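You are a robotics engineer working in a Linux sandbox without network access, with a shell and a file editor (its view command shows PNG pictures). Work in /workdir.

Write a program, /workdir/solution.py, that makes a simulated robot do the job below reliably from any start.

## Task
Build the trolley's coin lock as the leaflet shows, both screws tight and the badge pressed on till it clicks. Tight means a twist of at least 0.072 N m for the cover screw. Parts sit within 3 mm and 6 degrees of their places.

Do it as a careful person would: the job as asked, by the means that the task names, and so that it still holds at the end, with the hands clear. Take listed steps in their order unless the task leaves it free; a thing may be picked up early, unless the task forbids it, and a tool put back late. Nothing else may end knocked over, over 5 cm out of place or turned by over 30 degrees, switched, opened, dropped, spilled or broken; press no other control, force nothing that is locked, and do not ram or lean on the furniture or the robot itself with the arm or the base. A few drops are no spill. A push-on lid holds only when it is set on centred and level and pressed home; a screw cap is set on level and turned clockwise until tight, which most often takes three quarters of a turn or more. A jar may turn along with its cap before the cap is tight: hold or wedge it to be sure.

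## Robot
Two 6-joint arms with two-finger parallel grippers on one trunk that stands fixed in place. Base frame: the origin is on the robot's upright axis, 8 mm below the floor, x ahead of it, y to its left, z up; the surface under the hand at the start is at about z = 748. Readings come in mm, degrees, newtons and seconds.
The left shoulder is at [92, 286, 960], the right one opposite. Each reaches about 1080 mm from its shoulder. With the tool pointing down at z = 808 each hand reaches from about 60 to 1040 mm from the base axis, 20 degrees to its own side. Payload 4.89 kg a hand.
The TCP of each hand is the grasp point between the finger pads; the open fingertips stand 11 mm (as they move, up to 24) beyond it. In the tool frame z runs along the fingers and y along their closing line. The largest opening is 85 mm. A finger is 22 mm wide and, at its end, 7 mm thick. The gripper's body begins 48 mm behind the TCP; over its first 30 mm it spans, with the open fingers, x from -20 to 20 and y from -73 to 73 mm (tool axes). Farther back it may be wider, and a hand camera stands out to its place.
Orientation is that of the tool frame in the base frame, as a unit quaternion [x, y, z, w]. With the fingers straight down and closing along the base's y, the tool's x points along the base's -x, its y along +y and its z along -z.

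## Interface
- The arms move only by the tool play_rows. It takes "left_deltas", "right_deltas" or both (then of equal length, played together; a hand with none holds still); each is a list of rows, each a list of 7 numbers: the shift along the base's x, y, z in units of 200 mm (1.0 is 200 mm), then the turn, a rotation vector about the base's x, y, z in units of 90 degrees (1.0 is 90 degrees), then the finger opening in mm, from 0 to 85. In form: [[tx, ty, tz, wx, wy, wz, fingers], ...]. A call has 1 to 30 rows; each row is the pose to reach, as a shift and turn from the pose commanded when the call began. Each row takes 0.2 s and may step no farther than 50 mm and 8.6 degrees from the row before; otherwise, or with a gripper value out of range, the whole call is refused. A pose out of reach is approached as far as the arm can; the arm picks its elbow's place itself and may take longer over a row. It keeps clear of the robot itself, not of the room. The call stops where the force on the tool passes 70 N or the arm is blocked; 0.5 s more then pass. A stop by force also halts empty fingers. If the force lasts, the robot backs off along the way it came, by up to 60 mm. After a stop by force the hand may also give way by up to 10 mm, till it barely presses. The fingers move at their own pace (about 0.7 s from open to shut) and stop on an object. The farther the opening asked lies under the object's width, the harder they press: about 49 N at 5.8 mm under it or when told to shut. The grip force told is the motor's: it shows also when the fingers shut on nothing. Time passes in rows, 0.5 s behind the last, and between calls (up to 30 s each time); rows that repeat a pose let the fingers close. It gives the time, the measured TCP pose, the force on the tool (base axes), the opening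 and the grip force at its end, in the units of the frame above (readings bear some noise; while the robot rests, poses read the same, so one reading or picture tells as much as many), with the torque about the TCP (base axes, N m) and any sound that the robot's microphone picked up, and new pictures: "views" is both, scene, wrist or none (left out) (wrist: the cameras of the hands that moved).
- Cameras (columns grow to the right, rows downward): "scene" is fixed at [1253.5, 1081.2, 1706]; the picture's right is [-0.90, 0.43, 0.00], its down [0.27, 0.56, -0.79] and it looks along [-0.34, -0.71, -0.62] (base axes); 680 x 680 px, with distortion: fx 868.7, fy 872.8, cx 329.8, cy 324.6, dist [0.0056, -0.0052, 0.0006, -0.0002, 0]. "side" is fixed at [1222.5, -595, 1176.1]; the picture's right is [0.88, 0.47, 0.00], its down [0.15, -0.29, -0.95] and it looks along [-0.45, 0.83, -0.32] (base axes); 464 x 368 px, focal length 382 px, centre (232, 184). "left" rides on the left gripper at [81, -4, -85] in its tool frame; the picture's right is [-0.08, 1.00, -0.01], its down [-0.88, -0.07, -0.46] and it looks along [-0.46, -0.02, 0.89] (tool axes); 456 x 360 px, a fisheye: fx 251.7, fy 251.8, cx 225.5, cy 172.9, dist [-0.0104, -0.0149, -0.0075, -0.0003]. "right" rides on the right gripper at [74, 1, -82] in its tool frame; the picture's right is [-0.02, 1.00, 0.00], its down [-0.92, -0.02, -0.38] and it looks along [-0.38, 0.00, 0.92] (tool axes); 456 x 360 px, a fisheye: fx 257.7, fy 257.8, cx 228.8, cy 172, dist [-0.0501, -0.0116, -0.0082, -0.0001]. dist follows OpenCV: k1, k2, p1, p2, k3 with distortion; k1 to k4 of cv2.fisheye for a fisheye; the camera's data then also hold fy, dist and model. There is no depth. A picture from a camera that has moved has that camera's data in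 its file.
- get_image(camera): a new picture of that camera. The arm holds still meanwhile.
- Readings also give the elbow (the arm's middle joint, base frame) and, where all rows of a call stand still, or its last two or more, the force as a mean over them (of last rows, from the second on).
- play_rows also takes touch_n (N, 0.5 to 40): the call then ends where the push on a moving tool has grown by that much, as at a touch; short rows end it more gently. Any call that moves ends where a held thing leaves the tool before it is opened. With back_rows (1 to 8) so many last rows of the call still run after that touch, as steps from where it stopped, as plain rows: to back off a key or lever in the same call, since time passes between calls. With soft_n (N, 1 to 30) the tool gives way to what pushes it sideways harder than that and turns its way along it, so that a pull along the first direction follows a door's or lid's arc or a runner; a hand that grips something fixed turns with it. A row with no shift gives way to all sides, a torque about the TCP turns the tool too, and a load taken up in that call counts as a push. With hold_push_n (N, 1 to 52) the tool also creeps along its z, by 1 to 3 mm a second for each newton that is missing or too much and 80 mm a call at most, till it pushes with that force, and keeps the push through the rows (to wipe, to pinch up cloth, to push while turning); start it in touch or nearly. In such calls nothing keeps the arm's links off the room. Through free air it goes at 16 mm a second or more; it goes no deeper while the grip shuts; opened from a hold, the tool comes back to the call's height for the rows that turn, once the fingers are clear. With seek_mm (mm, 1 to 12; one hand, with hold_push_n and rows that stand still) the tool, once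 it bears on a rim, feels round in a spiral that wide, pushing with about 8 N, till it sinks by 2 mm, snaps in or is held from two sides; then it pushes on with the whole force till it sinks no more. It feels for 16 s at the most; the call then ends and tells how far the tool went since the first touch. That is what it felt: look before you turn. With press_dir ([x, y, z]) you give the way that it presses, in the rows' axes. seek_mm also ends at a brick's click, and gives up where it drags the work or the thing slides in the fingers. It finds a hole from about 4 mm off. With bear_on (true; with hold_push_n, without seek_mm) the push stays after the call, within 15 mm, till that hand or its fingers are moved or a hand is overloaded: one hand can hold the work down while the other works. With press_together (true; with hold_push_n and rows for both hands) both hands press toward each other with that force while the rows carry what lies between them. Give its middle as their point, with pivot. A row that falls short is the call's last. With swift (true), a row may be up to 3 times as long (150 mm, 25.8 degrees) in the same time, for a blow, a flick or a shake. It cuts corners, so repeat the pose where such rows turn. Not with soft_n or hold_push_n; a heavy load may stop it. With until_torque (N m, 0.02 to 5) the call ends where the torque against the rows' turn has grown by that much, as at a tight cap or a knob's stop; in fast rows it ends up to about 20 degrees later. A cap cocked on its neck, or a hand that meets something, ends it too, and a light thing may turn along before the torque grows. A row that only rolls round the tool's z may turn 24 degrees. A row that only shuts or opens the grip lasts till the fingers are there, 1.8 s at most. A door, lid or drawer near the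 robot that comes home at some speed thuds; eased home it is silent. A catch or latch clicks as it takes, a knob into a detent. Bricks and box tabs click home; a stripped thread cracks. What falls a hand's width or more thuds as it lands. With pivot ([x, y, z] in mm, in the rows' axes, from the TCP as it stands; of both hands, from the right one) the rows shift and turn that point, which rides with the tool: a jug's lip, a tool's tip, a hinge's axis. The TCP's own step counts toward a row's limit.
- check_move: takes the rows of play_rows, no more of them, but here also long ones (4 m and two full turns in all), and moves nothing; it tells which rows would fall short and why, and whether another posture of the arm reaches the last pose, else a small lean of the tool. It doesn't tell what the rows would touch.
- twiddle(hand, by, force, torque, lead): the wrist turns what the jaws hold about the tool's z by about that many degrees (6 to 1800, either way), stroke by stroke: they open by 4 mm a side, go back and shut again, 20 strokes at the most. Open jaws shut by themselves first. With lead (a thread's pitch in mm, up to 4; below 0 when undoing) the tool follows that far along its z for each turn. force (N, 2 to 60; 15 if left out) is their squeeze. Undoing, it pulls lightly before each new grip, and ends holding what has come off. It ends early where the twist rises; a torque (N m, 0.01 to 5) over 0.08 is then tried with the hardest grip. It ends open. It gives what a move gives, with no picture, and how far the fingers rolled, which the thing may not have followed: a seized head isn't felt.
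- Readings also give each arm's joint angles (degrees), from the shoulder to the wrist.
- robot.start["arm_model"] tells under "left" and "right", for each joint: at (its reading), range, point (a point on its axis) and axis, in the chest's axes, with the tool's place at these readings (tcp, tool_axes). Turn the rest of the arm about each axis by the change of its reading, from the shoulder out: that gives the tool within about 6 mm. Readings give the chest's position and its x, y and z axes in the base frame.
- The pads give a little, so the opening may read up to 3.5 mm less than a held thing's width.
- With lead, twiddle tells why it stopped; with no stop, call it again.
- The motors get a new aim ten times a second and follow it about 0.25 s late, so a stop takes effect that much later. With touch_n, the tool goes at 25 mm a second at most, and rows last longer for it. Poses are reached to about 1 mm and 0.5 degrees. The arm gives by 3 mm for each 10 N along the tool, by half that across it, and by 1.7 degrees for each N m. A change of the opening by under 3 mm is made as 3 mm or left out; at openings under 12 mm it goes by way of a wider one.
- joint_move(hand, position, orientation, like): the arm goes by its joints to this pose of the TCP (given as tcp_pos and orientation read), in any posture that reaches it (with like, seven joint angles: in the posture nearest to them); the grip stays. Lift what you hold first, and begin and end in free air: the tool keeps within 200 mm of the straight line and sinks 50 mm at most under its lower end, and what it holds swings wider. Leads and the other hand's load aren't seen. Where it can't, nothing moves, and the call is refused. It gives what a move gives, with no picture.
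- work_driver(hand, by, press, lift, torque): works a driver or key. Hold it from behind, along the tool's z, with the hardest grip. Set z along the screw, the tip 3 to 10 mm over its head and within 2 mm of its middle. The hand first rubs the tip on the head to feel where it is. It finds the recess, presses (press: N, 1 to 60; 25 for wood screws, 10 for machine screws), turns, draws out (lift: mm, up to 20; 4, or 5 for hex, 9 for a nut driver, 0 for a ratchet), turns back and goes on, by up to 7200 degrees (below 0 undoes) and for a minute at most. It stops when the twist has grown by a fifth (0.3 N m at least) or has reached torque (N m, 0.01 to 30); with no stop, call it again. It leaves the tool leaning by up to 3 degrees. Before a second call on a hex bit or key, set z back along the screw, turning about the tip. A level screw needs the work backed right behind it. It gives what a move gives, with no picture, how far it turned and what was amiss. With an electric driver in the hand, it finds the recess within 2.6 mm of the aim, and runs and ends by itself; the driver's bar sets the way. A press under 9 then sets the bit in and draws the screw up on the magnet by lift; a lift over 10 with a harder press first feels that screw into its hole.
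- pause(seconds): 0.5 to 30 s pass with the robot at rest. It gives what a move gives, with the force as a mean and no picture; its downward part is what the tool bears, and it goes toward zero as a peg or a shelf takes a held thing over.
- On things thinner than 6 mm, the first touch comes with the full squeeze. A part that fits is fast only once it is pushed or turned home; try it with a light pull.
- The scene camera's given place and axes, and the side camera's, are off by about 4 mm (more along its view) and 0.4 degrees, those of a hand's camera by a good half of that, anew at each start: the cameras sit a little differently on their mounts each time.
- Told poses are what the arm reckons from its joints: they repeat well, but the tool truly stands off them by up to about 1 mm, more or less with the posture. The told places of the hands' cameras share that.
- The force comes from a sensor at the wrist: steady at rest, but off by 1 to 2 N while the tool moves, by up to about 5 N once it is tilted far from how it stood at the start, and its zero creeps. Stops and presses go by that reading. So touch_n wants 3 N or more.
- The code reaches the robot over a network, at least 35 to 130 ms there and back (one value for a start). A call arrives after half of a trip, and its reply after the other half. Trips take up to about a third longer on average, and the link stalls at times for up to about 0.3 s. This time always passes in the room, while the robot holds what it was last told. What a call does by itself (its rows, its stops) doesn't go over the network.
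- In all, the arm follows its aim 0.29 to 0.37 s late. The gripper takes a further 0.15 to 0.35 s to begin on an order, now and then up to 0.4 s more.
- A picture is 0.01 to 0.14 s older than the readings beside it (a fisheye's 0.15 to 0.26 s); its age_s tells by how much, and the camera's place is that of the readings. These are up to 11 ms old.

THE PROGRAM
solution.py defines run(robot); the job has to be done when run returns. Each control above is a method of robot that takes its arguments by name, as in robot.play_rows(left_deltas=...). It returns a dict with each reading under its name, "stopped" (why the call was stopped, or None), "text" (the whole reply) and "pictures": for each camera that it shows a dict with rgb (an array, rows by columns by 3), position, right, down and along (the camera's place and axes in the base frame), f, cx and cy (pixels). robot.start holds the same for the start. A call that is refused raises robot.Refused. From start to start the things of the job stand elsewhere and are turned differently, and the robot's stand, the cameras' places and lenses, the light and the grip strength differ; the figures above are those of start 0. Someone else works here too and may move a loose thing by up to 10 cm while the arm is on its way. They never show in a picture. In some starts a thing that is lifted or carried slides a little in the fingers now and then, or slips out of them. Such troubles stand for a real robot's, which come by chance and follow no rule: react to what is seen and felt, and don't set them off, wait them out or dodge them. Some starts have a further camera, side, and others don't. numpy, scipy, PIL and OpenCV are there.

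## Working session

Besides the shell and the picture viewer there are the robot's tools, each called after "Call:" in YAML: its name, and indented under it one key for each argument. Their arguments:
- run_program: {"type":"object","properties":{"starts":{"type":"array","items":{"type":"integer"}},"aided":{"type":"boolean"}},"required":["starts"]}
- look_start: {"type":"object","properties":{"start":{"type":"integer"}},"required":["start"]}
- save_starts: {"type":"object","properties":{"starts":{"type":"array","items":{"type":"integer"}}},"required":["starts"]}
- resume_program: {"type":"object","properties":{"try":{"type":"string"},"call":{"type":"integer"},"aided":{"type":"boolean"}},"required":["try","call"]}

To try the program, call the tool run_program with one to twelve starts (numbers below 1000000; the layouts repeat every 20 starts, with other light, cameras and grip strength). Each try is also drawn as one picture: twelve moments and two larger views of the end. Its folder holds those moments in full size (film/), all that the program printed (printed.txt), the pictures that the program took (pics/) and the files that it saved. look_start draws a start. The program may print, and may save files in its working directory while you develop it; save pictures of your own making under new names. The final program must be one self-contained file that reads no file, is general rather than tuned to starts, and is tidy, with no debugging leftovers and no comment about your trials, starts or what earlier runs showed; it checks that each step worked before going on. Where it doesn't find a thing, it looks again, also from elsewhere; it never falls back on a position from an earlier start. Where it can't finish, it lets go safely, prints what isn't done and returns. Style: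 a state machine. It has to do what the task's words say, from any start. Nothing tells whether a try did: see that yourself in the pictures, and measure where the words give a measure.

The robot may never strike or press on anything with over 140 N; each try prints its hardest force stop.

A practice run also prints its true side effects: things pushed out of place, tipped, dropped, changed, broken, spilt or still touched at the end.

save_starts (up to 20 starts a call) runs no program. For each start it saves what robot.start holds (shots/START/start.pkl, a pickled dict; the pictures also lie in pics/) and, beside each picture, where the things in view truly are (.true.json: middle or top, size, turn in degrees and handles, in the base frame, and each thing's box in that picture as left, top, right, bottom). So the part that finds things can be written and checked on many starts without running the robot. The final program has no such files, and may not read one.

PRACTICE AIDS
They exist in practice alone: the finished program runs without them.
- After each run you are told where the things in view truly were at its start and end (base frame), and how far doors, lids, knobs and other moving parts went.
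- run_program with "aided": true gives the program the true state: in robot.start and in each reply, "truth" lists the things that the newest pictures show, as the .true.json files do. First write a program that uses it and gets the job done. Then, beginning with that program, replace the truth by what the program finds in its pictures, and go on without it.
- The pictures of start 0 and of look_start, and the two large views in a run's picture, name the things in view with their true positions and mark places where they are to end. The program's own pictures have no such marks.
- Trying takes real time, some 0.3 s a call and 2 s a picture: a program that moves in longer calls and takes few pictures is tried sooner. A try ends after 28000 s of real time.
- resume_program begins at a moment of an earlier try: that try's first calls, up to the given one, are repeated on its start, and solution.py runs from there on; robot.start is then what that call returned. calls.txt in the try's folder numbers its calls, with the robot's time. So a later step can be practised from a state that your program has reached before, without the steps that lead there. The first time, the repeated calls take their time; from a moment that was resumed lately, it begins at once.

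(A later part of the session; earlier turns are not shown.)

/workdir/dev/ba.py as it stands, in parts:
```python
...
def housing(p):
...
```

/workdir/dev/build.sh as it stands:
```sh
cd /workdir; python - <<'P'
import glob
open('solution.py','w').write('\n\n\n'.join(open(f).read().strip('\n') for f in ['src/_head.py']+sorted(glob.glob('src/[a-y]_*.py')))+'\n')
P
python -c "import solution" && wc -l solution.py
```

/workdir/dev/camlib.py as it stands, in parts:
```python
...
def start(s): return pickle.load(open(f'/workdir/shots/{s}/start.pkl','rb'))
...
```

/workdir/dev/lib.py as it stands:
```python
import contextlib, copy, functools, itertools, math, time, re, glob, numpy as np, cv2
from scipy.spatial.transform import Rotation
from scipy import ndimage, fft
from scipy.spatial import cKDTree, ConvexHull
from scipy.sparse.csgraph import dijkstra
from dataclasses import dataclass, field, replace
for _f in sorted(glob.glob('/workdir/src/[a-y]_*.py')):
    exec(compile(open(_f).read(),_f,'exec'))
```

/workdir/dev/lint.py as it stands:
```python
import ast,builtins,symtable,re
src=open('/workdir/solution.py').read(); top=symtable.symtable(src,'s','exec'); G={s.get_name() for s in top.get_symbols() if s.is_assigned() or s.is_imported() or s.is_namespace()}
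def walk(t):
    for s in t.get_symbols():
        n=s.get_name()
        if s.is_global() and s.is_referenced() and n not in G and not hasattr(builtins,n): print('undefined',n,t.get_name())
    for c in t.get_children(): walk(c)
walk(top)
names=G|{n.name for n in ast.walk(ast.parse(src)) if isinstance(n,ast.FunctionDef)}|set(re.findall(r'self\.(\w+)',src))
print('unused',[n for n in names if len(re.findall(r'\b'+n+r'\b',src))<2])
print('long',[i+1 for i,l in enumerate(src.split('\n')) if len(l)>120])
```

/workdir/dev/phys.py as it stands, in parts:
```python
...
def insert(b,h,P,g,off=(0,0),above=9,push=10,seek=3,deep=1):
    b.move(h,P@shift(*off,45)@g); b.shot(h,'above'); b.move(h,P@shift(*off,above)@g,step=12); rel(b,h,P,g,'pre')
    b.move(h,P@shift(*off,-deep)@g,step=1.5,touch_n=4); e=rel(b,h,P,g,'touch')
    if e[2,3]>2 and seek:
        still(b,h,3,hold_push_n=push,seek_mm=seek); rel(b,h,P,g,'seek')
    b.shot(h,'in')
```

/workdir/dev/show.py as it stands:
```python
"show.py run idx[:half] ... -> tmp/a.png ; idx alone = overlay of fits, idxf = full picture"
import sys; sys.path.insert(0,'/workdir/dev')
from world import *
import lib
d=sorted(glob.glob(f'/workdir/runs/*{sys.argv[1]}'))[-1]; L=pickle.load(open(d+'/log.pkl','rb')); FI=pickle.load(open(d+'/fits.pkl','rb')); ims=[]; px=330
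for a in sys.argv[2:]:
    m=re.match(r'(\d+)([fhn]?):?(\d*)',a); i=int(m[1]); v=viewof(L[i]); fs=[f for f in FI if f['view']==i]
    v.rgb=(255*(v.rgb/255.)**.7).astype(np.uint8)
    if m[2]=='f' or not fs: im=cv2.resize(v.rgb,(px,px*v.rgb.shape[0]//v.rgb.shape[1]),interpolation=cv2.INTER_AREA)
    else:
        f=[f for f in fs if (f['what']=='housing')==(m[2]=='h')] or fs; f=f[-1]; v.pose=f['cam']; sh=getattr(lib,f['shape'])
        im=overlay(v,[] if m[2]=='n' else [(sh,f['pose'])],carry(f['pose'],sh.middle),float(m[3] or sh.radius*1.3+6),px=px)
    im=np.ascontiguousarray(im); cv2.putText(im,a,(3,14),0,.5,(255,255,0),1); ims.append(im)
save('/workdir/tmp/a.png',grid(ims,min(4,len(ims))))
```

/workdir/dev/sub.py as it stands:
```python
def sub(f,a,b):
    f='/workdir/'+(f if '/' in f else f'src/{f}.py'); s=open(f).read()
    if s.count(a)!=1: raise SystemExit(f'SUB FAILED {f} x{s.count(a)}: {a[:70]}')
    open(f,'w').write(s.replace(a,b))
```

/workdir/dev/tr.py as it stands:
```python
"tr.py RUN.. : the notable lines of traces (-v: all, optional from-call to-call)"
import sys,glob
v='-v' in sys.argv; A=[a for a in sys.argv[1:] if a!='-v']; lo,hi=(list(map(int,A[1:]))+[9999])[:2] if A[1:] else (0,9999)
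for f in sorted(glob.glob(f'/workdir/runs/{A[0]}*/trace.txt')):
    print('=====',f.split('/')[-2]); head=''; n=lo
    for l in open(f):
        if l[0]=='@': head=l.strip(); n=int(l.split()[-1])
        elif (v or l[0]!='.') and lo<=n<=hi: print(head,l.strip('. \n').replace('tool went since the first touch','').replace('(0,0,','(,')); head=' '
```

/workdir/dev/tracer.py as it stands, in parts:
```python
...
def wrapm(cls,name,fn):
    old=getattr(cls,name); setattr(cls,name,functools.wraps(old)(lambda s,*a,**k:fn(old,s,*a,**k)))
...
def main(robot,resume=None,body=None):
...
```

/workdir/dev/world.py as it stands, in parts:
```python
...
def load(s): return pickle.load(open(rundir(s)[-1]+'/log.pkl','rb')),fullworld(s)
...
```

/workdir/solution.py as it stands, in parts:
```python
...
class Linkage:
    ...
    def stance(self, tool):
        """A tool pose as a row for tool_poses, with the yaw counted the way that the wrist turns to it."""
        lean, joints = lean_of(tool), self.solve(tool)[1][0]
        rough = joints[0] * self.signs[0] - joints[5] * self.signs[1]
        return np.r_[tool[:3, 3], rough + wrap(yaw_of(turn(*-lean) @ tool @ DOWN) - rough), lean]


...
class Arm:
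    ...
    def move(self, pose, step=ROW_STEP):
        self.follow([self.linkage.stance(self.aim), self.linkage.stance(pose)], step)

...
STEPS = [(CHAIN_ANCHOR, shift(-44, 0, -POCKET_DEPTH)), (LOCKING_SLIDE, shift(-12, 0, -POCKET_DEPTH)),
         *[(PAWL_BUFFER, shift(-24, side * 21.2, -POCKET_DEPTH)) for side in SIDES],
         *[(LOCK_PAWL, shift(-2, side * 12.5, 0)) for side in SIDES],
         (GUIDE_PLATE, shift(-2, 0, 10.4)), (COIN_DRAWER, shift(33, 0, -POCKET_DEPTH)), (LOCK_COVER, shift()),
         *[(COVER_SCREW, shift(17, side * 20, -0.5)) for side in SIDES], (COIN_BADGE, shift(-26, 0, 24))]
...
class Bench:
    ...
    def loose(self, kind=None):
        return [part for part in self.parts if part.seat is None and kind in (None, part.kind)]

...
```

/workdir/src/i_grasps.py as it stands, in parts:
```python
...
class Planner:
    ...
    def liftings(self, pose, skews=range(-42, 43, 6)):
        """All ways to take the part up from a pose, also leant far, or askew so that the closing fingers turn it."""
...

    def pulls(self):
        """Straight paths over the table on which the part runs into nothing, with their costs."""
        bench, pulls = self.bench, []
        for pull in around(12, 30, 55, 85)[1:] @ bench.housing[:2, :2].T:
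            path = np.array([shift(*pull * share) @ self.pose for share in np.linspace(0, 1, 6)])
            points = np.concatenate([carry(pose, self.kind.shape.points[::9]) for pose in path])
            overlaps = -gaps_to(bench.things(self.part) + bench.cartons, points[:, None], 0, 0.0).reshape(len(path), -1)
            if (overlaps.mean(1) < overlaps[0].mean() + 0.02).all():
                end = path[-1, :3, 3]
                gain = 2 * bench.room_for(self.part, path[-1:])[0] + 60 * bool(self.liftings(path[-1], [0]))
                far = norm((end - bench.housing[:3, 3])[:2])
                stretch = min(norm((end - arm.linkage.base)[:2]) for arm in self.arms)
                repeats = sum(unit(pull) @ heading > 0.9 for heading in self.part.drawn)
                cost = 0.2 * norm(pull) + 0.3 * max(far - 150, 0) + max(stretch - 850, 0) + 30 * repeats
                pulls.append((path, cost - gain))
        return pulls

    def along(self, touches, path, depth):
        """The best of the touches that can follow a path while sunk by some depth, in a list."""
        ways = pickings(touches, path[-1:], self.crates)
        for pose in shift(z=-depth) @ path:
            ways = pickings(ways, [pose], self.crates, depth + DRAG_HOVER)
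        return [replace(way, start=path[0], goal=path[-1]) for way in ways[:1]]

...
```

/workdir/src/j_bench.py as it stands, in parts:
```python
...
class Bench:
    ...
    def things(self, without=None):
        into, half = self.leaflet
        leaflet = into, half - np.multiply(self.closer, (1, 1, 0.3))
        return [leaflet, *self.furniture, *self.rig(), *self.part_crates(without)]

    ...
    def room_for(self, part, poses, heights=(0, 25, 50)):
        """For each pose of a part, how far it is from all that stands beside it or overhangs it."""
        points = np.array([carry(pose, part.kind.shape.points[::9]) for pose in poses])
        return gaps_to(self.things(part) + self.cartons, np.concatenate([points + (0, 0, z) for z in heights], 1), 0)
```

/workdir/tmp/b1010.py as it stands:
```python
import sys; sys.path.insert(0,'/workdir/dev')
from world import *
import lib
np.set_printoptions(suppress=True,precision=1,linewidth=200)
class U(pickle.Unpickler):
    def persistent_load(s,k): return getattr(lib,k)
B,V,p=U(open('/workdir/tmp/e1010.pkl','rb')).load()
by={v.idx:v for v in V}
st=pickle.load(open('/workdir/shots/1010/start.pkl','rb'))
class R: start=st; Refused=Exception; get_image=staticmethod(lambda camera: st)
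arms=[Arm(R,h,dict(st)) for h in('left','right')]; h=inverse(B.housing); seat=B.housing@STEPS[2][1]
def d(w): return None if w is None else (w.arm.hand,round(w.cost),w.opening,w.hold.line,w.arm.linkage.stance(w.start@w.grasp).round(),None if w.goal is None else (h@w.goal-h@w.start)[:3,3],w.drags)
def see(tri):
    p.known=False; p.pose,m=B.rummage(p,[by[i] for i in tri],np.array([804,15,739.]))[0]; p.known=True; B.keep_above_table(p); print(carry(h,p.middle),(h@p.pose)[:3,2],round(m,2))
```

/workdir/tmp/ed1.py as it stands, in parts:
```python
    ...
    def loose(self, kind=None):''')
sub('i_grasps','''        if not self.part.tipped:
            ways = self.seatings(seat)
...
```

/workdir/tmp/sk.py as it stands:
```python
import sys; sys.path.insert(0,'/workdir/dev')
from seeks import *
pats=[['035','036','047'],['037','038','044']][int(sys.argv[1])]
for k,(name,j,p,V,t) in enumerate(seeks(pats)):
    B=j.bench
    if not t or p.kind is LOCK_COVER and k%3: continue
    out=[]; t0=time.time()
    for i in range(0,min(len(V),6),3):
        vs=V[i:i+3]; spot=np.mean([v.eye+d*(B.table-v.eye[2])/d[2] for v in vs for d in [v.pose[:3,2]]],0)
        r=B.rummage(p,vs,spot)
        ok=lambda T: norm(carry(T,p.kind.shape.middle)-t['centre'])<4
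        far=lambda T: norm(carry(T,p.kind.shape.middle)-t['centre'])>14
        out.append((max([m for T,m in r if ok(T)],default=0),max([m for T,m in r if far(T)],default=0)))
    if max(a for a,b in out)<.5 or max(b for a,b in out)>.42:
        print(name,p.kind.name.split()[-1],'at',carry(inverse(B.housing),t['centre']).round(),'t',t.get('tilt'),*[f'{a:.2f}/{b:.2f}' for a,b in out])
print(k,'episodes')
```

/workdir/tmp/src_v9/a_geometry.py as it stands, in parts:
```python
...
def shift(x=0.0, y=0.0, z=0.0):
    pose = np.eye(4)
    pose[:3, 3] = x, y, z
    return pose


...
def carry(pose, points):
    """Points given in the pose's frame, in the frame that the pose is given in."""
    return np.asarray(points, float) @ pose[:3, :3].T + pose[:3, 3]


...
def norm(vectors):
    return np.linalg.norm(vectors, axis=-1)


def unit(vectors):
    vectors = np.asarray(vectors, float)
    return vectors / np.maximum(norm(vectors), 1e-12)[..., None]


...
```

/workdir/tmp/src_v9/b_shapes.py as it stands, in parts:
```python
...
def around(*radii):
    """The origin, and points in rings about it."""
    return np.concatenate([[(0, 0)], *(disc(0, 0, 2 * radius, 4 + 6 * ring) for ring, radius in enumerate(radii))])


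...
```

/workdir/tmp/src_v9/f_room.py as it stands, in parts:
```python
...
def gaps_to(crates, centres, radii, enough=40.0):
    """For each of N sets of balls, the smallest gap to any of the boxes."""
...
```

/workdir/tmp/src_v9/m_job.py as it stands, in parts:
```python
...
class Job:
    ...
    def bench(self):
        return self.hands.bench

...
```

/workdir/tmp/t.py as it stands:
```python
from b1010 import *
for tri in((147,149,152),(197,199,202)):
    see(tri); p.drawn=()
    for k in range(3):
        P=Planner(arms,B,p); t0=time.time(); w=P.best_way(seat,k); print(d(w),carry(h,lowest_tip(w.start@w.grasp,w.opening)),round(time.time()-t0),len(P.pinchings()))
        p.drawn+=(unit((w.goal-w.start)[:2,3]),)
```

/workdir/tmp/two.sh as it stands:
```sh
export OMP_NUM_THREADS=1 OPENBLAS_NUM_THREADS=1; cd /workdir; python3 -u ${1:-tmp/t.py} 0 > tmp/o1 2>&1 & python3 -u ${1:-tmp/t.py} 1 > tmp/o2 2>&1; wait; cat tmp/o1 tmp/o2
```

```bash
cd /workdir && cat > tmp/e.py <<'E'
import sys; sys.path.insert(0,'/workdir/dev')
from sub import sub
s=open('/workdir/src/i_grasps.py').read()
a=s[s.index('    def pulls(self):'):s.index('    def along(self')]
sub('i_grasps',a,'''    def awkwardness(self, pose):
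        """How hard it would be to get at the part if it lay at a pose."""
        far = norm((pose - self.bench.housing)[:2, 3])
        stretch = min(norm(pose[:2, 3] - arm.linkage.base[:2]) for arm in self.arms)
        ease = 2 * self.bench.room_for(self.part, [pose])[0] + 60 * bool(self.liftings(pose, [0]))
        return 0.3 * max(far - 150, 0) + max(stretch - 850, 0) - ease

    def pulls(self):
        """Straight paths, with their costs, on which the part runs into nothing and ends no worse off."""
        crates, worst, pulls = self.bench.things(self.part) + self.bench.cartons, self.awkwardness(self.pose) + 2, []
        for pull in around(12, 30, 55, 85)[1:] @ self.bench.housing[:2, :2].T:
            path = np.array([shift(*pull * share) @ self.pose for share in np.linspace(0, 1, 6)])
            depths = [np.maximum(-gaps_to(crates, carry(pose, self.kind.shape.points[::9])[:, None], 0), 0).mean()
                      for pose in path]
            if max(depths) < depths[0] + 0.02 and (cost := self.awkwardness(path[-1])) < worst:
                repeats = sum(unit(pull) @ heading > 0.9 for heading in self.part.drawn)
                pulls.append((path, cost + 0.2 * norm(pull) + 30 * repeats))
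        return pulls

''')
E
python tmp/e.py; cd tmp && python t.py
```

```text
[ 26.1  73.2 -56. ] [ 0.4 -0.9  0. ] 0.62
('right', 44, 85.0, (0, 1, 0), array([776.,  45., 774.,  40.,  15.,  13.]), array([30.,  0., -0.]), True) [ 26.1  73.2 -52. ] 9 0
('left', 46, 85.0, (0, 1, 0), array([ 765.,   17.,  772., -100.,    3.,   20.]), array([ -0., -12.,  -0.]), True) [ 29.6  70.4 -53.7] 9 0
('right', 71, 85.0, (0, 1, 0), array([ 767.,   38.,  772., -120.,   10.,   17.]), array([ 24.3, -17.6,  -0. ]), True) [ 26.3  77.7 -53.7] 9 0
[ 30.8  75.7 -56. ] [-0.4  0.9  0. ] 0.69
('left', 17, 85.0, (0, 1, 0), array([ 767.,   22.,  774., -100.,    3.,   20.]), array([ -0., -12.,  -0.]), True) [ 30.8  75.7 -52. ] 11 0
('right', 33, 0, (0, 1, 0), array([ 812.,   13.,  771., -100.,   20.,   -3.]), array([30.,  0., -0.]), True) [ 34.1  72.7 -53.7] 11 0
('left', 47, 85.0, (0, 1, 0), array([ 767.,   22.,  774., -100.,    3.,   20.]), array([ -0., -12.,  -0.]), True) [ 30.8  75.7 -52. ] 11 0
```

```bash
cd /workdir; cat > tmp/sol_1010.py <<'X'
import sys,pickle; sys.path.insert(0,'/workdir/dev')
import tracer
from lib import *
def stop(old,s):
    if len(s.steps)<10 or tracer.N[0]>330: return None
    return old(s)
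tracer.wrapm(Job,'plan',stop)
def sv(old,s):
    r=old(s); B=s.bench
    for kind,seat in STEPS[:2]: p=B.loose(kind)[0]; p.pose,p.seat,p.known=B.housing@seat,seat,True
    s.part=B.parts[3]; s.part.known=False; s.part.pose=shift(823,51,850); s.jolted=True
    return s.go_on
tracer.wrapm(Job,'survey',sv)
def run(robot):
    robot.start.setdefault('arm_model',pickle.load(open('/workdir/shots/1010/start.pkl','rb'))['arm_model']); tracer.main(robot)
X
cp tmp/sol_1010.py solution.py
```

```text
(no output)
```

Call:
resume_program:
  try: "053_start1010"
  call: 112
  aided: true

```text
start 1010: the program ran to its end; ended at 319 s after 24 calls; force stops 0; side effects: none; picture: runs/056_start1010/film.png
truly, at the start (base frame, mm): coin drawer middle [877.0, -229.0, 747.0], turned 61.0 degrees; locking slide middle [982.0, -229.0, 747.0], turned 51.0 degrees; chain anchor middle [808.0, -374.0, 747.0], turned 71.0 degrees; pawl buffer middle [903.0, 128.0, 750.0], turned 83.0 degrees; pawl middle [780.0, -239.0, 745.0], turned 89.0 degrees; pawl buffer middle [908.0, 173.0, 750.0], turned 83.0 degrees; pawl middle [784.0, -301.0, 745.0], turned 91.0 degrees; guide plate middle [953.0, 275.0, 744.0], turned 91.0 degrees; lock cover middle [687.0, 157.0, 753.0], turned 93.0 degrees; cover screw middle [892.0, 39.0, 759.0], turned 83.0 degrees; cover screw middle [897.0, 84.0, 759.0], turned 83.0 degrees; coin badge middle [724.0, -423.0, 745.0], turned 8.0 degrees; electric cross screwdriver middle [769.0, 262.0, 898.0], turned 83.0 degrees; way bar (green end pushed in: it drives in; red: o middle [773.0, 262.0, 848.0], slid to 5.0 (shut -5.0, open 5.0); leaflet middle [586.0, -102.0, 873.0], turned 86.0 degrees; cross screwdriver middle [776.0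, 347.0, 840.0], turned 83.0 degrees
truly, at the end (base frame, mm): coin drawer middle [877.0, -229.0, 747.0], turned 61.0 degrees; locking slide middle [758.0, -56.0, 802.0], turned 83.0 degrees; chain anchor middle [714.0, -51.0, 802.0], turned 83.0 degrees; pawl buffer middle [903.0, 128.0, 750.0], turned 83.0 degrees; pawl middle [780.0, -239.0, 745.0], turned 89.0 degrees; pawl buffer middle [805.0, 13.0, 743.0], turned -163.0 degrees; pawl middle [784.0, -301.0, 745.0], turned 91.0 degrees; guide plate middle [953.0, 275.0, 744.0], turned 91.0 degrees; lock cover middle [687.0, 157.0, 753.0], turned 93.0 degrees; cover screw middle [892.0, 39.0, 759.0], turned 83.0 degrees; cover screw middle [897.0, 84.0, 759.0], turned 83.0 degrees; coin badge middle [724.0, -423.0, 745.0], turned 8.0 degrees; electric cross screwdriver middle [769.0, 262.0, 898.0], turned 83.0 degrees; stock carton middle [488.0, -496.0, 794.0], turned 72.0 degrees; leaflet middle [586.0, -102.0, 873.0], turned 86.0 degrees; way bar (green end pushed in: it drives in; red: o middle [773.0, 262.0, 848.0], slid to 5.0 (shut -5.0, open 5.0)
truly, parts that move: way bar (green end pushed in: it drives in; red: o slides from -5 (shut) to 5 (open) mm: 5 at the start, 5 to 5 on the way, 5 at the end; electric cross screwdriver shaft turns from 0 (shut) to 360 (open) degrees: 0 at the start, 0 to 0 on the way, 0 at the end
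Trouble: the left arm was stopped (out of reach)
Trouble: the left arm was stopped (out of reach)
Trouble: the left arm was stopped (out of reach)
Trouble: the left arm was stopped (out of reach)
Trouble: the left arm was stopped (out of reach)
Trouble: the left arm was stopped (out of reach)
Trouble: the left arm was stopped (out of reach)
Trouble: the left arm was stopped (out of reach)
Trouble: the left arm was stopped (out of reach)
Trouble: the left arm was stopped (out of reach)
Trouble: the left arm was stopped (out of reach)
Not done: seat the chain anchor, seat the locking slide, seat the pawl buffer, seat the pawl buffer, seat the pawl, seat the pawl, seat the guide plate, seat the coin drawer, seat the lock cover, seat the cover screw, seat the cover screw, seat the coin badge, tighten a cover screw, tighten a cover screw, press the badge on
```

```bash
cd /workdir && python - <<'E'
s=open('tmp/sol_1010.py').read()
s=s.replace("    r=old(s); B=s.bench\n","    a=s.hands.arms[0]; a.move(shift(-20,10,70)@a.aim); a.move(shift(-70,10,70)@a.aim); a.move(shift(-30,0,70)@a.aim)\n    r=old(s); B=s.bench\n")
open('tmp/sol_1010.py','w').write(s)
E
cp tmp/sol_1010.py solution.py; python dev/tr.py 056 | head -5 | cut -c1-200; cd tmp; python -c "
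from b1010 import *
print(arms[0].linkage.stance(by[140].tool))"
```

```text
===== 056_start1010
@survey anchor 2 > left hand out of reach, approached as far as the arm can: row 9 (row 9: joint 3 at its end (1 is at the shoulder); short by 10.0 mm and 0.0 degrees)
  TROUBLE the left arm was stopped (out of reach)
@survey anchor 4 > left hand out of reach, approached as far as the arm can: row 5 (row 5: joint 3 at its end (1 is at the shoulder); short by 26.0 mm and 0.0 degrees)
  TROUBLE the left arm was stopped (out of reach)
[754.4  54.3 867.3  57.9  -2.6   1.5]
```

Call:
resume_program:
  try: "053_start1010"
  call: 112
  aided: true

```text
start 1010: the program ran to its end; ended at 543 s after 116 calls; force stops 0; side effects: none; picture: runs/057_start1010/film.png
truly, at the start (base frame, mm): coin drawer middle [877.0, -229.0, 747.0], turned 61.0 degrees; locking slide middle [982.0, -229.0, 747.0], turned 51.0 degrees; chain anchor middle [808.0, -374.0, 747.0], turned 71.0 degrees; pawl buffer middle [903.0, 128.0, 750.0], turned 83.0 degrees; pawl middle [780.0, -239.0, 745.0], turned 89.0 degrees; pawl buffer middle [908.0, 173.0, 750.0], turned 83.0 degrees; pawl middle [784.0, -301.0, 745.0], turned 91.0 degrees; guide plate middle [953.0, 275.0, 744.0], turned 91.0 degrees; lock cover middle [687.0, 157.0, 753.0], turned 93.0 degrees; cover screw middle [892.0, 39.0, 759.0], turned 83.0 degrees; cover screw middle [897.0, 84.0, 759.0], turned 83.0 degrees; coin badge middle [724.0, -423.0, 745.0], turned 8.0 degrees; electric cross screwdriver middle [769.0, 262.0, 898.0], turned 83.0 degrees; way bar (green end pushed in: it drives in; red: o middle [773.0, 262.0, 848.0], slid to 5.0 (shut -5.0, open 5.0); leaflet middle [586.0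, -102.0, 873.0], turned 86.0 degrees; cross screwdriver middle [776.0, 347.0, 840.0], turned 83.0 degrees
truly, at the end (base frame, mm): coin drawer middle [877.0, -229.0, 747.0], turned 61.0 degrees; locking slide middle [758.0, -56.0, 802.0], turned 83.0 degrees; chain anchor middle [714.0, -51.0, 802.0], turned 83.0 degrees; pawl buffer middle [903.0, 128.0, 750.0], turned 83.0 degrees; pawl middle [780.0, -239.0, 745.0], turned 89.0 degrees; pawl buffer middle [749.0, -33.0, 802.0], turned -121.0 degrees; pawl middle [784.0, -301.0, 745.0], turned 91.0 degrees; guide plate middle [953.0, 275.0, 744.0], turned 91.0 degrees; lock cover middle [687.0, 157.0, 753.0], turned 93.0 degrees; cover screw middle [892.0, 39.0, 759.0], turned 83.0 degrees; cover screw middle [897.0, 84.0, 759.0], turned 83.0 degrees; coin badge middle [724.0, -423.0, 745.0], turned 8.0 degrees; leaflet middle [586.0, -102.0, 873.0], turned 86.0 degrees; electric cross screwdriver middle [769.0, 262.0, 898.0], turned 83.0 degrees; way bar (green end pushed in: it drives in; red: o middle [773.0, 262.0, 848.0], slid to 5.0 (shut -5.0, open 5.0); electric cross screwdriver shaft middle [768.0, 263.0, 794.0], turned to 0.0 degrees (shut 0.0, open 360.0)
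truly, parts that move: way bar (green end pushed in: it drives in; red: o slides from -5 (shut) to 5 (open) mm: 5 at the start, 5 to 5 on the way, 5 at the end; electric cross screwdriver shaft turns from 0 (shut) to 360 (open) degrees: 0 at the start, 0 to 0 on the way, 0 at the end
```

```bash
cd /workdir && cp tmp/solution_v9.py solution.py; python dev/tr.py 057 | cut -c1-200
```

```text
===== 057_start1010
@survey anchor 5 search cover[687 156]3/0 drawer[ 877 -228]-28/0 badge[ 724 -423]-81/0 plate[953 274]1/0 anchor MISSING slide MISSING pawl[ 784 -300]1/0 pawl[ 780 -238]-1/0
@seek_part buffer 41 rummage [17, 18, 19] 0.64@[740 -37 803]/96 0.19@[744 -36 810]/6 0.15@[706 -32 805]/91 true(0.9,-0.1,-0.1)y8t89
  rummage [20, 21, 22] 0.66@[741 -37 803]/93 0.65@[741 -37 803]/94 0.37@[738 -37 810]/22 true(0.3,-0.1,0.2)y6t89
@approach buffer 53 take right cost 135 [741 -38 826  89  24   0] (0, 0, 8) w 16.8/16 F 31.0 closer 0
@set_down buffer 64 #25 load 0.76 CH (,0)(-7.9,0,0) true(-0.6,0.4,1.2)y11t90
@inspect buffer 113 END calls 116 pics 38 t 542 real 323
```

```bash
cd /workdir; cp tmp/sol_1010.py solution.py
```

```text
(no output)
```

Call:
resume_program:
  try: "053_start1010"
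  call: 114
  aided: true

```text
start 1010: the program ran to its end; ended at 598 s after 136 calls; force stops 0; side effects: none; picture: runs/058_start1010/film.png
truly, at the start (base frame, mm): coin drawer middle [877.0, -229.0, 747.0], turned 61.0 degrees; locking slide middle [982.0, -229.0, 747.0], turned 51.0 degrees; chain anchor middle [808.0, -374.0, 747.0], turned 71.0 degrees; pawl buffer middle [903.0, 128.0, 750.0], turned 83.0 degrees; pawl middle [780.0, -239.0, 745.0], turned 89.0 degrees; pawl buffer middle [908.0, 173.0, 750.0], turned 83.0 degrees; pawl middle [784.0, -301.0, 745.0], turned 91.0 degrees; guide plate middle [953.0, 275.0, 744.0], turned 91.0 degrees; lock cover middle [687.0, 157.0, 753.0], turned 93.0 degrees; cover screw middle [892.0, 39.0, 759.0], turned 83.0 degrees; cover screw middle [897.0, 84.0, 759.0], turned 83.0 degrees; coin badge middle [724.0, -423.0, 745.0], turned 8.0 degrees; electric cross screwdriver middle [769.0, 262.0, 898.0], turned 83.0 degrees; way bar (green end pushed in: it drives in; red: o middle [773.0, 262.0, 848.0], slid to 5.0 (shut -5.0, open 5.0); leaflet middle [586.0, -102.0, 873.0], turned 86.0 degrees; cross screwdriver middle [776.0, 347.0, 840.0], turned 83.0 degrees
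truly, at the end (base frame, mm): coin drawer middle [877.0, -229.0, 747.0], turned 61.0 degrees; locking slide middle [758.0, -56.0, 802.0], turned 83.0 degrees; chain anchor middle [714.0, -51.0, 802.0], turned 83.0 degrees; pawl buffer middle [903.0, 128.0, 750.0], turned 83.0 degrees; pawl middle [780.0, -239.0, 745.0], turned 89.0 degrees; pawl buffer middle [748.0, -33.0, 802.0], turned -86.0 degrees; pawl middle [784.0, -301.0, 745.0], turned 91.0 degrees; guide plate middle [953.0, 275.0, 744.0], turned 91.0 degrees; lock cover middle [687.0, 157.0, 753.0], turned 93.0 degrees; cover screw middle [892.0, 39.0, 759.0], turned 83.0 degrees; cover screw middle [897.0, 84.0, 759.0], turned 83.0 degrees; coin badge middle [724.0, -423.0, 745.0], turned 8.0 degrees; leaflet middle [586.0, -102.0, 873.0], turned 86.0 degrees; way bar (green end pushed in: it drives in; red: o middle [773.0, 262.0, 848.0], slid to 5.0 (shut -5.0, open 5.0); electric cross screwdriver middle [769.0, 262.0, 898.0], turned 83.0 degrees; electric cross screwdriver shaft middle [768.0, 263.0, 794.0], turned to 0.0 degrees (shut 0.0, open 360.0)
truly, parts that move: way bar (green end pushed in: it drives in; red: o slides from -5 (shut) to 5 (open) mm: 5 at the start, 5 to 5 on the way, 5 at the end; electric cross screwdriver shaft turns from 0 (shut) to 360 (open) degrees: 0 at the start, 0 to 0 on the way, 0 at the end
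```

```bash
cd /workdir && cp tmp/solution_v9.py solution.py; python dev/tr.py 058 | cut -c1-200
```

```text
===== 058_start1010
 > heard: thud
@survey anchor 5 search cover[687 156]3/0 drawer[ 877 -228]-29/0 badge[ 724 -423]-81/0 plate[953 274]1/0 anchor MISSING slide MISSING pawl[ 784 -300]1/0 pawl[ 780 -238]-1/0
@seek_part buffer 41 rummage [17, 18, 19] 0.63@[724  21 742]/90 0.34@[706 -31 807]/12 0.32@[708 -27 814]/13 true(0.3,0,0.5)y-0t90
  rummage [20, 21, 22] 0.65@[723  21 743]/90 0.10@[699 -72 790]/85 0.08@[727  19 746]/4 true(0.6,0,0.5)y-0t90
@approach buffer 57 take right cost 222 [724  22 764  64   0   0] (0, 0, 8) w 16.5/16 F 34.3 closer 0
@approach buffer 76 take right cost 79 [ 842 -128  764  -65    0    0] (0, 0, 8) w 15.9/16 F 30.1 closer 0
@approach buffer 96 take right cost 67 [ 872 -144  763 -111   45  -17] (0, 0, 13.5) w 8.1/8 F 52.1 closer 0
@inspect buffer 133 END calls 136 pics 42 t 598 real 398
```

```bash
cd /workdir && cp tmp/sol_1010.py solution.py; cd tmp; python -c "
from b1010 import *
for i in (152,154,156,159): print(arms[0].linkage.stance(by[i].tool))"
```

```text
[874.5  74.9 823.9  38.1   0.1   0.2]
[825.3 -44.  880.5  38.1   0.2   0.2]
[795.1   0.6 880.7  38.1   0.2   0.2]
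[826.5  66.1 844.3  73.3   0.1  -0. ]
```

Call:
resume_program:
  try: "053_start1010"
  call: 130
  aided: true

```text
start 1010: the program ran to its end; ended at 1016 s after 275 calls; force stops 0; side effects: none; picture: runs/059_start1010/film.png
truly, at the start (base frame, mm): coin drawer middle [877.0, -229.0, 747.0], turned 61.0 degrees; locking slide middle [982.0, -229.0, 747.0], turned 51.0 degrees; chain anchor middle [808.0, -374.0, 747.0], turned 71.0 degrees; pawl buffer middle [903.0, 128.0, 750.0], turned 83.0 degrees; pawl middle [780.0, -239.0, 745.0], turned 89.0 degrees; pawl buffer middle [908.0, 173.0, 750.0], turned 83.0 degrees; pawl middle [784.0, -301.0, 745.0], turned 91.0 degrees; guide plate middle [953.0, 275.0, 744.0], turned 91.0 degrees; lock cover middle [687.0, 157.0, 753.0], turned 93.0 degrees; cover screw middle [892.0, 39.0, 759.0], turned 83.0 degrees; cover screw middle [897.0, 84.0, 759.0], turned 83.0 degrees; coin badge middle [724.0, -423.0, 745.0], turned 8.0 degrees; electric cross screwdriver middle [769.0, 262.0, 898.0], turned 83.0 degrees; way bar (green end pushed in: it drives in; red: o middle [773.0, 262.0, 848.0], slid to 5.0 (shut -5.0, open 5.0); leaflet middle [586.0, -102.0, 873.0], turned 86.0 degrees; cross screwdriver middle [776.0, 347.0, 840.0], turned 83.0 degrees
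truly, at the end (base frame, mm): coin drawer middle [877.0, -229.0, 747.0], turned 61.0 degrees; locking slide middle [758.0, -56.0, 802.0], turned 83.0 degrees; chain anchor middle [714.0, -51.0, 802.0], turned 83.0 degrees; pawl buffer middle [903.0, 128.0, 750.0], turned 83.0 degrees; pawl middle [780.0, -239.0, 745.0], turned 89.0 degrees; pawl buffer middle [749.0, -34.0, 802.0], turned -128.0 degrees; pawl middle [784.0, -301.0, 745.0], turned 91.0 degrees; guide plate middle [953.0, 275.0, 744.0], turned 91.0 degrees; lock cover middle [687.0, 157.0, 753.0], turned 93.0 degrees; cover screw middle [892.0, 39.0, 759.0], turned 83.0 degrees; cover screw middle [897.0, 84.0, 759.0], turned 83.0 degrees; coin badge middle [724.0, -423.0, 745.0], turned 8.0 degrees; leaflet middle [586.0, -102.0, 873.0], turned 86.0 degrees; way bar (green end pushed in: it drives in; red: o middle [773.0, 262.0, 848.0], slid to 5.0 (shut -5.0, open 5.0); electric cross screwdriver middle [769.0, 262.0, 898.0], turned 83.0 degrees; electric cross screwdriver shaft middle [768.0, 263.0, 794.0], turned to 0.0 degrees (shut 0.0, open 360.0)
truly, parts that move: way bar (green end pushed in: it drives in; red: o slides from -5 (shut) to 5 (open) mm: 5 at the start, 5 to 5 on the way, 5 at the end; electric cross screwdriver shaft turns from 0 (shut) to 360 (open) degrees: 0 at the start, 0 to 0 on the way, 0 at the end
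Trouble: what the right hand held slipped out
Trouble: what the right hand held slipped out
```

```bash
cd /workdir && cp tmp/solution_v9.py solution.py; python dev/tr.py 059 | cut -c1-200
```

```text
===== 059_start1010
@survey anchor 5 search cover[687 157]3/0 drawer[ 877 -228]-28/0 badge[ 724 -423]-81/0 plate[953 274]1/0 anchor MISSING slide MISSING pawl[ 784 -300]1/0 pawl[ 780 -238]-1/0
@seek_part buffer 41 rummage [17, 18, 19] 0.33@[708 -29 812]/12 0.32@[707 -32 806]/12 0.19@[703 -52 805]/22 true(195.0,156.7,-61.9)y-57t0
  rummage [20, 21, 22] 0.54@[ 805 -121  743]/90 0.21@[ 798 -118  746]/0 0.16@[ 804 -116  746]/0 true(98.4,248.8,7.5)y-21t0
  rummage [23, 24, 25] 0.02@[796  35 793]/6 0.02@[890 184 745]/89 0.02@[886 150 744]/89 true(107.5,93.5,-43.2)y-19t0
  rummage [26, 27, 28] 0.64@[ 806 -120  743]/90 0.16@[ 808 -119  746]/2 0.15@[ 802 -119  746]/1 true(0.4,1.1,0.5)y2t90
  rummage [29, 30, 31] 0.62@[ 806 -119  743]/90 0.03@[ 802 -120  746]/2 0.03@[ 808 -118  746]/1 true(0.4,0.4,0.4)y0t90
@approach buffer 76 drag right -129 0 [ 801 -109  771  100   20    3] (47.8,-27.1)
@look_again buffer 86 #36 confirm pawl buffer 0.01 GONE (0,-0.7,0)
@seek_part buffer 88 rummage [37, 38, 39] 0.62@[ 809 -128  742]/90 0.14@[745 -19 808]/13 0.09@[ 763 -176  787]/85 true(-0.8,-0.6,0.7)y0t90
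  rummage [40, 41, 42] 0.64@[ 809 -129  742]/90 0.12@[ 804 -128  746]/0 0.07@[ 812 -128  746]/1 true(-0.6,-0.4,0.6)y-0t90
  rummage [43, 44, 45] 0.63@[ 809 -129  743]/89 0.15@[ 810 -129  746]/2 0.12@[ 810 -130  747]/1 true(-1.0,-0.3,0.5)y-0t90
  rummage [46, 47, 48] 0.66@[ 809 -128  743]/89 0.18@[ 809 -128  746]/2 0.10@[ 812 -128  746]/2 true(-0.9,-0.6,0.5)y0t90
@approach buffer 112 drag right -124 85.0 [ 747 -119  774   80    3   20] (30.3,-3.3)
@look_again buffer 122 #51 confirm pawl buffer 0.33 GONE (0,1.0,3.4)(-0.7,-0.3,0.8)
@seek_part buffer 124 rummage [52, 53, 54] 0.66@[ 829 -131  743]/90 0.16@[ 833 -131  747]/1 0.13@[ 825 -131  746]/1 true(-0.5,-0.3,0.3)y1t90
  rummage [55, 56, 57] 0.69@[ 829 -131  742]/90 0.15@[ 826 -130  746]/2 0.05@[ 833 -130  746]/2 true(-0.1,-0.2,0.6)y0t90
@approach buffer 136 take right cost 86 [ 829 -131  764  -89    0    0] (0, 0, 8) w 15.9/16 F 30.3 closer 0
@approach buffer 156 take right cost 67 [ 864 -148  763  -91   48   -1] (0, 0, 13.5) w 8.1/8 F 51.7 closer 0
@seat buffer 187 > stopped in row 9 (right hand): the held thing left the tool
  TROUBLE what the right hand held slipped out
@seek_part buffer 188 rummage [68, 69, 70] 0.62@[ 863 -148  742]/90 0.09@[ 861 -148  746]/1 0.04@[ 865 -152  746]/2 true(-0.1,-0.8,0.6)y1t90
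  rummage [71, 72, 73] 0.63@[ 863 -148  743]/90 0.13@[ 865 -151  746]/2 0.08@[ 860 -147  746]/2 true(-0.2,-0.7,0.4)y0t90
@approach buffer 204 take right cost 84 [ 864 -148  764   46    0    0] (0, 0, 8) w 15.9/16 F 30.2 closer 0
@approach buffer 223 take right cost 67 [ 864 -131  763  -90   48    0] (0, 0, 13.5) w 8.1/8 F 51.9 closer 0
@set_down buffer 235 > heard: thud
  > stopped in row 7 (right hand): the held thing left the tool
  TROUBLE what the right hand held slipped out
@seek_part buffer 236 rummage [82, 83, 84] 0.82@[859 -20 747]/3 0.26@[858 -15 743]/89 0.07@[861 -26 746]/1 true(0.6,-0.3,0.2)y59t0
  rummage [85, 86, 87] 0.77@[860 -20 746]/1 0.09@[782 -12 743]/90 0.06@[ 815 -101  801]/94 true(0.3,-0.1,0.7)y73t0
@inspect buffer 272 END calls 275 pics 95 t 1016 real 967
```

```bash
cd /workdir; cmp solution.py tmp/solution_v9.py && echo "v9 in place"; python dev/tr.py 059 -v 76 86 | cut -c1-330; python dev/tr.py 059 -v 112 122 | cut -c1-330; python dev/show.py 059_start1010 31:60 35f 39:60 50f
```

```text
v9 in place
===== 059_start1010
@approach buffer 76 drag right -129 0 [ 801 -109  771  100   20    3] (47.8,-27.1)
@look_again buffer 86 #36 confirm pawl buffer 0.01 GONE (0,-0.7,0)
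===== 059_start1010
@approach buffer 112 drag right -124 85.0 [ 747 -119  774   80    3   20] (30.3,-3.3)
@look_again buffer 122 #51 confirm pawl buffer 0.33 GONE (0,1.0,3.4)(-0.7,-0.3,0.8)
```

View /workdir/tmp/a.png

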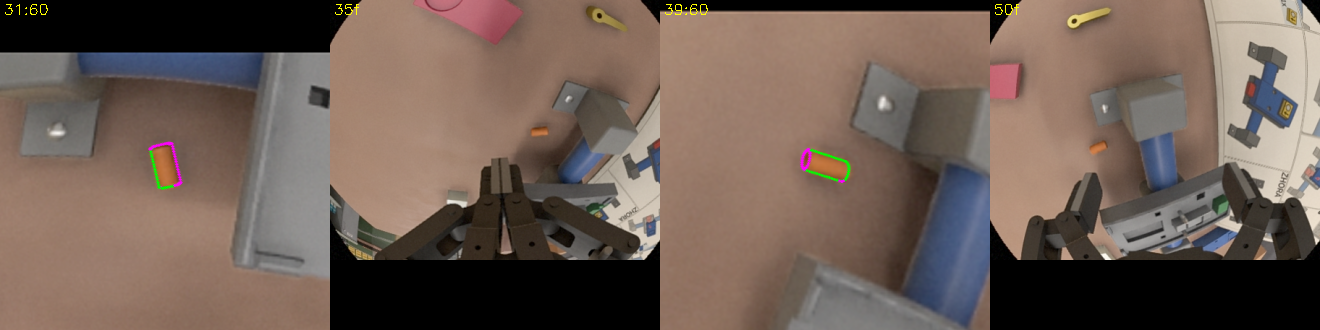

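```bash
cd /workdir && sh dev/build.sh && python dev/lint.py; cp solution.py tmp/solution_v10.py; diff tmp/solution_v9.py tmp/solution_v10.py; cp tmp/solution_v9.py solution.py; IDS="range(40)" timeout 560 sh tmp/two.sh tmp/rd.py | cut -c1-200
```

```text
2330 solution.py
unused []
long []
684,685c684,686
< HANDLE = [((-14, -82, -44), (14, 82, -16)), ((-22, -24, -48), (22, 24, -12)),
<           *[((-x, side * 81, -60), (x, side * 114, z)) for side in SIDES for x, z in ((20, -11), (42, -55))]]
---
> HANDLE = [(shift(), (-22, -24, -48), (22, 24, -12)),
>           *[(shift(z=-30) @ turn(y=angle), (-14, -82, -5.8), (14, 82, 5.8)) for angle in range(0, 180, 45)],
>           *[(turn(z=angle), (-x, 81, -60), (x, 114, z)) for angle in (0, 180) for x, z in ((20, -11), (42, -55))]]
1166a1168
> HOOK_DEPTH = 5.5
1391a1394,1429
>     def hooks(self, touches, heading):
>         """The touches, set back against a heading so far that the fingertip can sink down behind the part."""
>         own, backs, ways = crates_for(self.kind.shape, self.pose), np.outer(range(36), heading), []
>         for way in touches:
>             tool, balls = self.pose @ way.grasp, way.arm.balls(way.opening)
>             gaps = gaps_to(own, carry(shift(z=-HOOK_DEPTH) @ tool, balls[:, :3]) - backs[:, None], balls[:, 3])
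>             back = backs[np.flatnonzero(gaps < 2).max(initial=0)]
>             ways.append(replace(way, grasp=inverse(self.pose) @ shift(*-back) @ tool))
>         return ways
> 
>     def awkwardness(self, pose):
>         """How hard it would be to get at the part if it lay at a pose."""
>         far = norm((pose - self.bench.housing)[:2, 3])
>         stretch = min(norm(pose[:2, 3] - arm.linkage.base[:2]) for arm in self.arms)
>         ease = 2 * self.bench.room_for(self.part, [pose])[0] + 60 * bool(self.liftings(pose, [0]))
>         return 0.3 * max(far - 150, 0) + max(stretch - 850, 0) - ease
> 
>     def pulls(self):
>         """Straight paths, with their costs, on which the part runs into nothing and ends no worse off."""
>         crates, worst, pulls = self.bench.things(self.part) + self.bench.cartons, self.awkwardness(self.pose) + 2, []
>         for pull in around(12, 30, 55, 85)[1:] @ self.bench.housing[:2, :2].T:
>             path = np.array([shift(*pull * share) @ self.pose for share in np.linspace(0, 1, 6)])
>             depths = [np.maximum(-gaps_to(crates, carry(pose, self.kind.shape.points[::9])[:, None], 0), 0).mean()
>                       for pose in path]
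>             if max(depths) < depths[0] + 0.02 and (cost := self.awkwardness(path[-1])) < worst:
>                 repeats = sum(unit(pull) @ heading > 0.9 for heading in self.part.drawn)
>                 pulls.append((path, cost + 0.2 * norm(pull) + 30 * repeats))
>         return pulls
> 
>     def along(self, touches, path, depth):
>         """The best of the touches that can follow a path while sunk by some depth, in a list."""
>         ways = pickings(touches, path[-1:], self.crates)
>         for pose in shift(z=-depth) @ path:
>             ways = pickings(ways, [pose], self.crates, depth + DRAG_HOVER)
>         return [replace(way, start=path[0], goal=path[-1]) for way in ways[:1]]
> 
1393c1431,1434
<         """A way to draw the part over the table out into the open, or None."""
---
>         """A way to draw the part over the table out into the open, or None.
> 
>         A round part rolls away from under a fingertip, so it is better drawn from behind.
>         """
1396,1410c1437,1442
<         pulls, found = [], []
<         for pull in around(12, 30, 55, 85)[1:] @ self.bench.housing[:2, :2].T:
<             path = np.array([shift(*pull * part) @ self.pose for part in np.linspace(0, 1, 6)])
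<             gaps, far = self.bench.room_for(self.part, path, [0]), norm((path[-1] - self.bench.housing)[:2, 3])
<             if gaps.min() > min(gaps[0], 1) - 1:
<                 gain = 2 * self.bench.room_for(self.part, path[-1:])[0] + 60 * bool(self.liftings(path[-1], [0]))
<                 stretch = min(norm(path[-1, :2, 3] - arm.linkage.base[:2]) for arm in self.arms)
<                 pulls.append((path, 0.2 * norm(pull) + 0.3 * max(far - 150, 0) + max(stretch - 850, 0) - gain))
<         for arm, opening in itertools.product(self.arms, (0, WIDEST)):
<             touches = self.touches(arm, opening)[:80]
<             for path, cost in pulls:
<                 ways = pickings(touches, path[-1:], self.crates)
<                 for pose in path[1:-1]:
<                     ways = pickings(ways, [pose], self.crates, DRAG_HOVER)
<                 found += [replace(way, cost=way.cost + cost, start=self.pose, goal=path[-1]) for way in ways[:1]]
---
>         groups, found = [self.touches(arm, opening)[:80] for arm in self.arms for opening in (0, WIDEST)], []
>         for touches, (path, cost) in itertools.product(groups, self.pulls()):
>             found += [replace(way, cost=way.cost + cost) for way in self.along(touches, path, 0)]
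>             if self.kind.turns == ANY_WAY:
>                 hooks = self.hooks(touches, unit((path[-1] - path[0])[:3, 3]))
>                 found += [replace(way, cost=way.cost + cost - 60) for way in self.along(hooks, path, HOOK_DEPTH)]
1450c1482,1485
<     """pose is where the part was last seen, and seat its place in the housing once it is built in."""
---
>     """pose is where the part was last seen, and seat its place in the housing once it is built in.
> 
>     drawn are the headings in which a finger has tried to draw it over the table.
>     """
1455a1491
>     drawn: tuple = ()
1627c1663
<         return crates_for(HOUSING, self.housing) + [crate(self.housing, *corners) for corners in HANDLE]
---
>         return crates_for(HOUSING, self.housing) + [crate(self.housing @ pose, *corners) for pose, *corners in HANDLE]
1877c1913
<         """Reaches in over a part from the way's goal, bears lightly on its top and draws it out."""
---
>         """Reaches in over a part from the way's goal, comes down lightly on it or behind it, and draws it out."""
1883,1886c1919,1925
<         arm.feel(shift(z=-DRAG_HOVER) @ start)
<         pull = (end - arm.aim)[:2, 3]
<         arm.play([shift(*pull * min(k / 24, 1)) @ arm.aim for k in range(1, 27)], hold_push_n=4, press_dir=[0, 0, -1])
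<         part.pose = way.goal
---
>         bears, pull = arm.feel(shift(z=-HOOK_DEPTH) @ start), (end - start)[:2, 3]
>         rows = [shift(*pull * min(k / 24, 1)) @ arm.aim for k in range(1, 27)]
>         if bears:
>             arm.play(rows, hold_push_n=4, press_dir=[0, 0, -1])
>         else:
>             arm.play(rows, touch_n=7)
>         part.pose, part.drawn = way.goal, (*part.drawn, unit(pull))
4 cover [-71 149] t178 L76/0>0,L53/48>44,L92/0>0,L69/42>48,L0/0>0 50s
6 pawl [37 53] t90 dL-38/10>10,L143/0>0,R100/48>42,R21/0>0,R0/0>0 34s
10 screw [-36  13] t85 NONE 77s
12 drawer [ 230 -139] t90 NONE 23s
14 slide [164 -91] t180 L143/12>12,L97/42>48,L84/0>0,L71/48>42,L0/0>0 9s
16 plate [45  5] t152 NONE 65s
[0 5 7 4 1 3] 462.7656853199005
3 screw [ 27 -23] t85 NONE 75s
17 cover [ 20 164] t178 L128/12>12,L62/42>50,L110/0>0,L222/0>0,L126/0>0,L217/0>0,L119/0>0,L120/0>0,NONE 114s
29 badge [15 -3] t0 NONE 135s
[0 3 4 7 5 0 0 0 0 1] 543.5578911304474
```

```bash
cd /workdir && cat dev/lib.py; grep -n "def chain" -A16 dev/cache.py; mv src tmp/src_v10 && cp -r tmp/src_v9 src && IDS="[10,3,12,29,16,17]" timeout 500 sh tmp/two.sh tmp/rd.py | cut -c1-200; rm -r src && cp -r tmp/src_v10 src
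```

```text
import contextlib, copy, functools, itertools, math, time, re, glob, numpy as np, cv2
from scipy.spatial.transform import Rotation
from scipy import ndimage, fft
from scipy.spatial import cKDTree, ConvexHull
from scipy.sparse.csgraph import dijkstra
from dataclasses import dataclass, field, replace
for _f in sorted(glob.glob('/workdir/src/[a-y]_*.py')):
    exec(compile(open(_f).read(),_f,'exec'))
35:def chain(B,arms,part,seat,most=5):
36-    "plans until seated; returns list of ways (None at the end if stuck)"
37-    out=[]
38-    for k in range(most):
39-        w=Planner(arms,B,part).best_way(B.housing@seat,k); out.append(w)
40-        if w is None: break
41-        part.pose=w.goal if w.seats else B.on_table(part,upright(w.goal) if 30<tilt_of(w.goal)<70 else w.goal)
42-        if w.seats: break
43-    else: out.append(None)
44-    return out
10 screw [-36  13] t85 NONE 67s
12 drawer [ 230 -139] t90 NONE 21s
16 plate [45  5] t152 NONE 58s
[0 3] 146.12392830848694
3 screw [ 27 -23] t85 NONE 66s
29 badge [15 -3] t0 NONE 123s
17 cover [ 20 164] t178 L128/12>12,L62/42>50,L110/0>0,L222/0>0,L126/0>0,L217/0>0,L119/0>0,L120/0>0,NONE 108s
[0 2 0 0 0 0 0 0 0 1] 297.2805984020233
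```

```bash
cd /workdir; sed -i "s#glob.glob('/workdir/src/\[a-y\]_\*.py')#glob.glob(__import__('os').environ.get('SRC','/workdir/src')+'/[a-y]_*.py')#" dev/lib.py && tail -2 dev/lib.py; sh tmp/two.sh tmp/sk.py > tmp/sk10.txt; SRC=/workdir/tmp/src_v9 sh tmp/two.sh tmp/sk.py > tmp/sk9.txt; wc -l tmp/sk9.txt tmp/sk10.txt; diff tmp/sk9.txt tmp/sk10.txt
```

```text
for _f in sorted(glob.glob(__import__('os').environ.get('SRC','/workdir/src')+'/[a-y]_*.py')):
    exec(compile(open(_f).read(),_f,'exec'))
Still running in the background as job /tmp/bash_jobs.1000/04fca0bf0325 (pid 11434).
```

```bash
cd /workdir; cat /tmp/bash_jobs.1000/04fca0bf0325/stdout /tmp/bash_jobs.1000/04fca0bf0325/stderr | cut -c1-160; grep episodes tmp/sk9.txt tmp/sk10.txt
```

```text
for _f in sorted(glob.glob(__import__('os').environ.get('SRC','/workdir/src')+'/[a-y]_*.py')):
    exec(compile(open(_f).read(),_f,'exec'))
  17 tmp/sk9.txt
  17 tmp/sk10.txt
  34 total
9c9
< 047_196@479 buffer at [-111.   69.  -56.] t 90 0.64/0.03 0.67/0.43
---
> 047_196@479 buffer at [-111.   69.  -56.] t 90 0.64/0.04 0.67/0.43
13c13
< 037_119@333 plate at [ 39. -69. -52.] t 6 0.65/0.47 0.89/0.18
---
> 037_119@333 plate at [ 39. -69. -52.] t 6 0.65/0.47 0.89/0.17
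16c16
< 037_132@246 pawl at [-37. -69. -55.] t 0 0.61/0.43 0.75/0.30
---
> 037_132@246 pawl at [-37. -69. -55.] t 0 0.62/0.43 0.75/0.30
tmp/sk9.txt:64 episodes
tmp/sk9.txt:75 episodes
tmp/sk10.txt:64 episodes
tmp/sk10.txt:75 episodes
```

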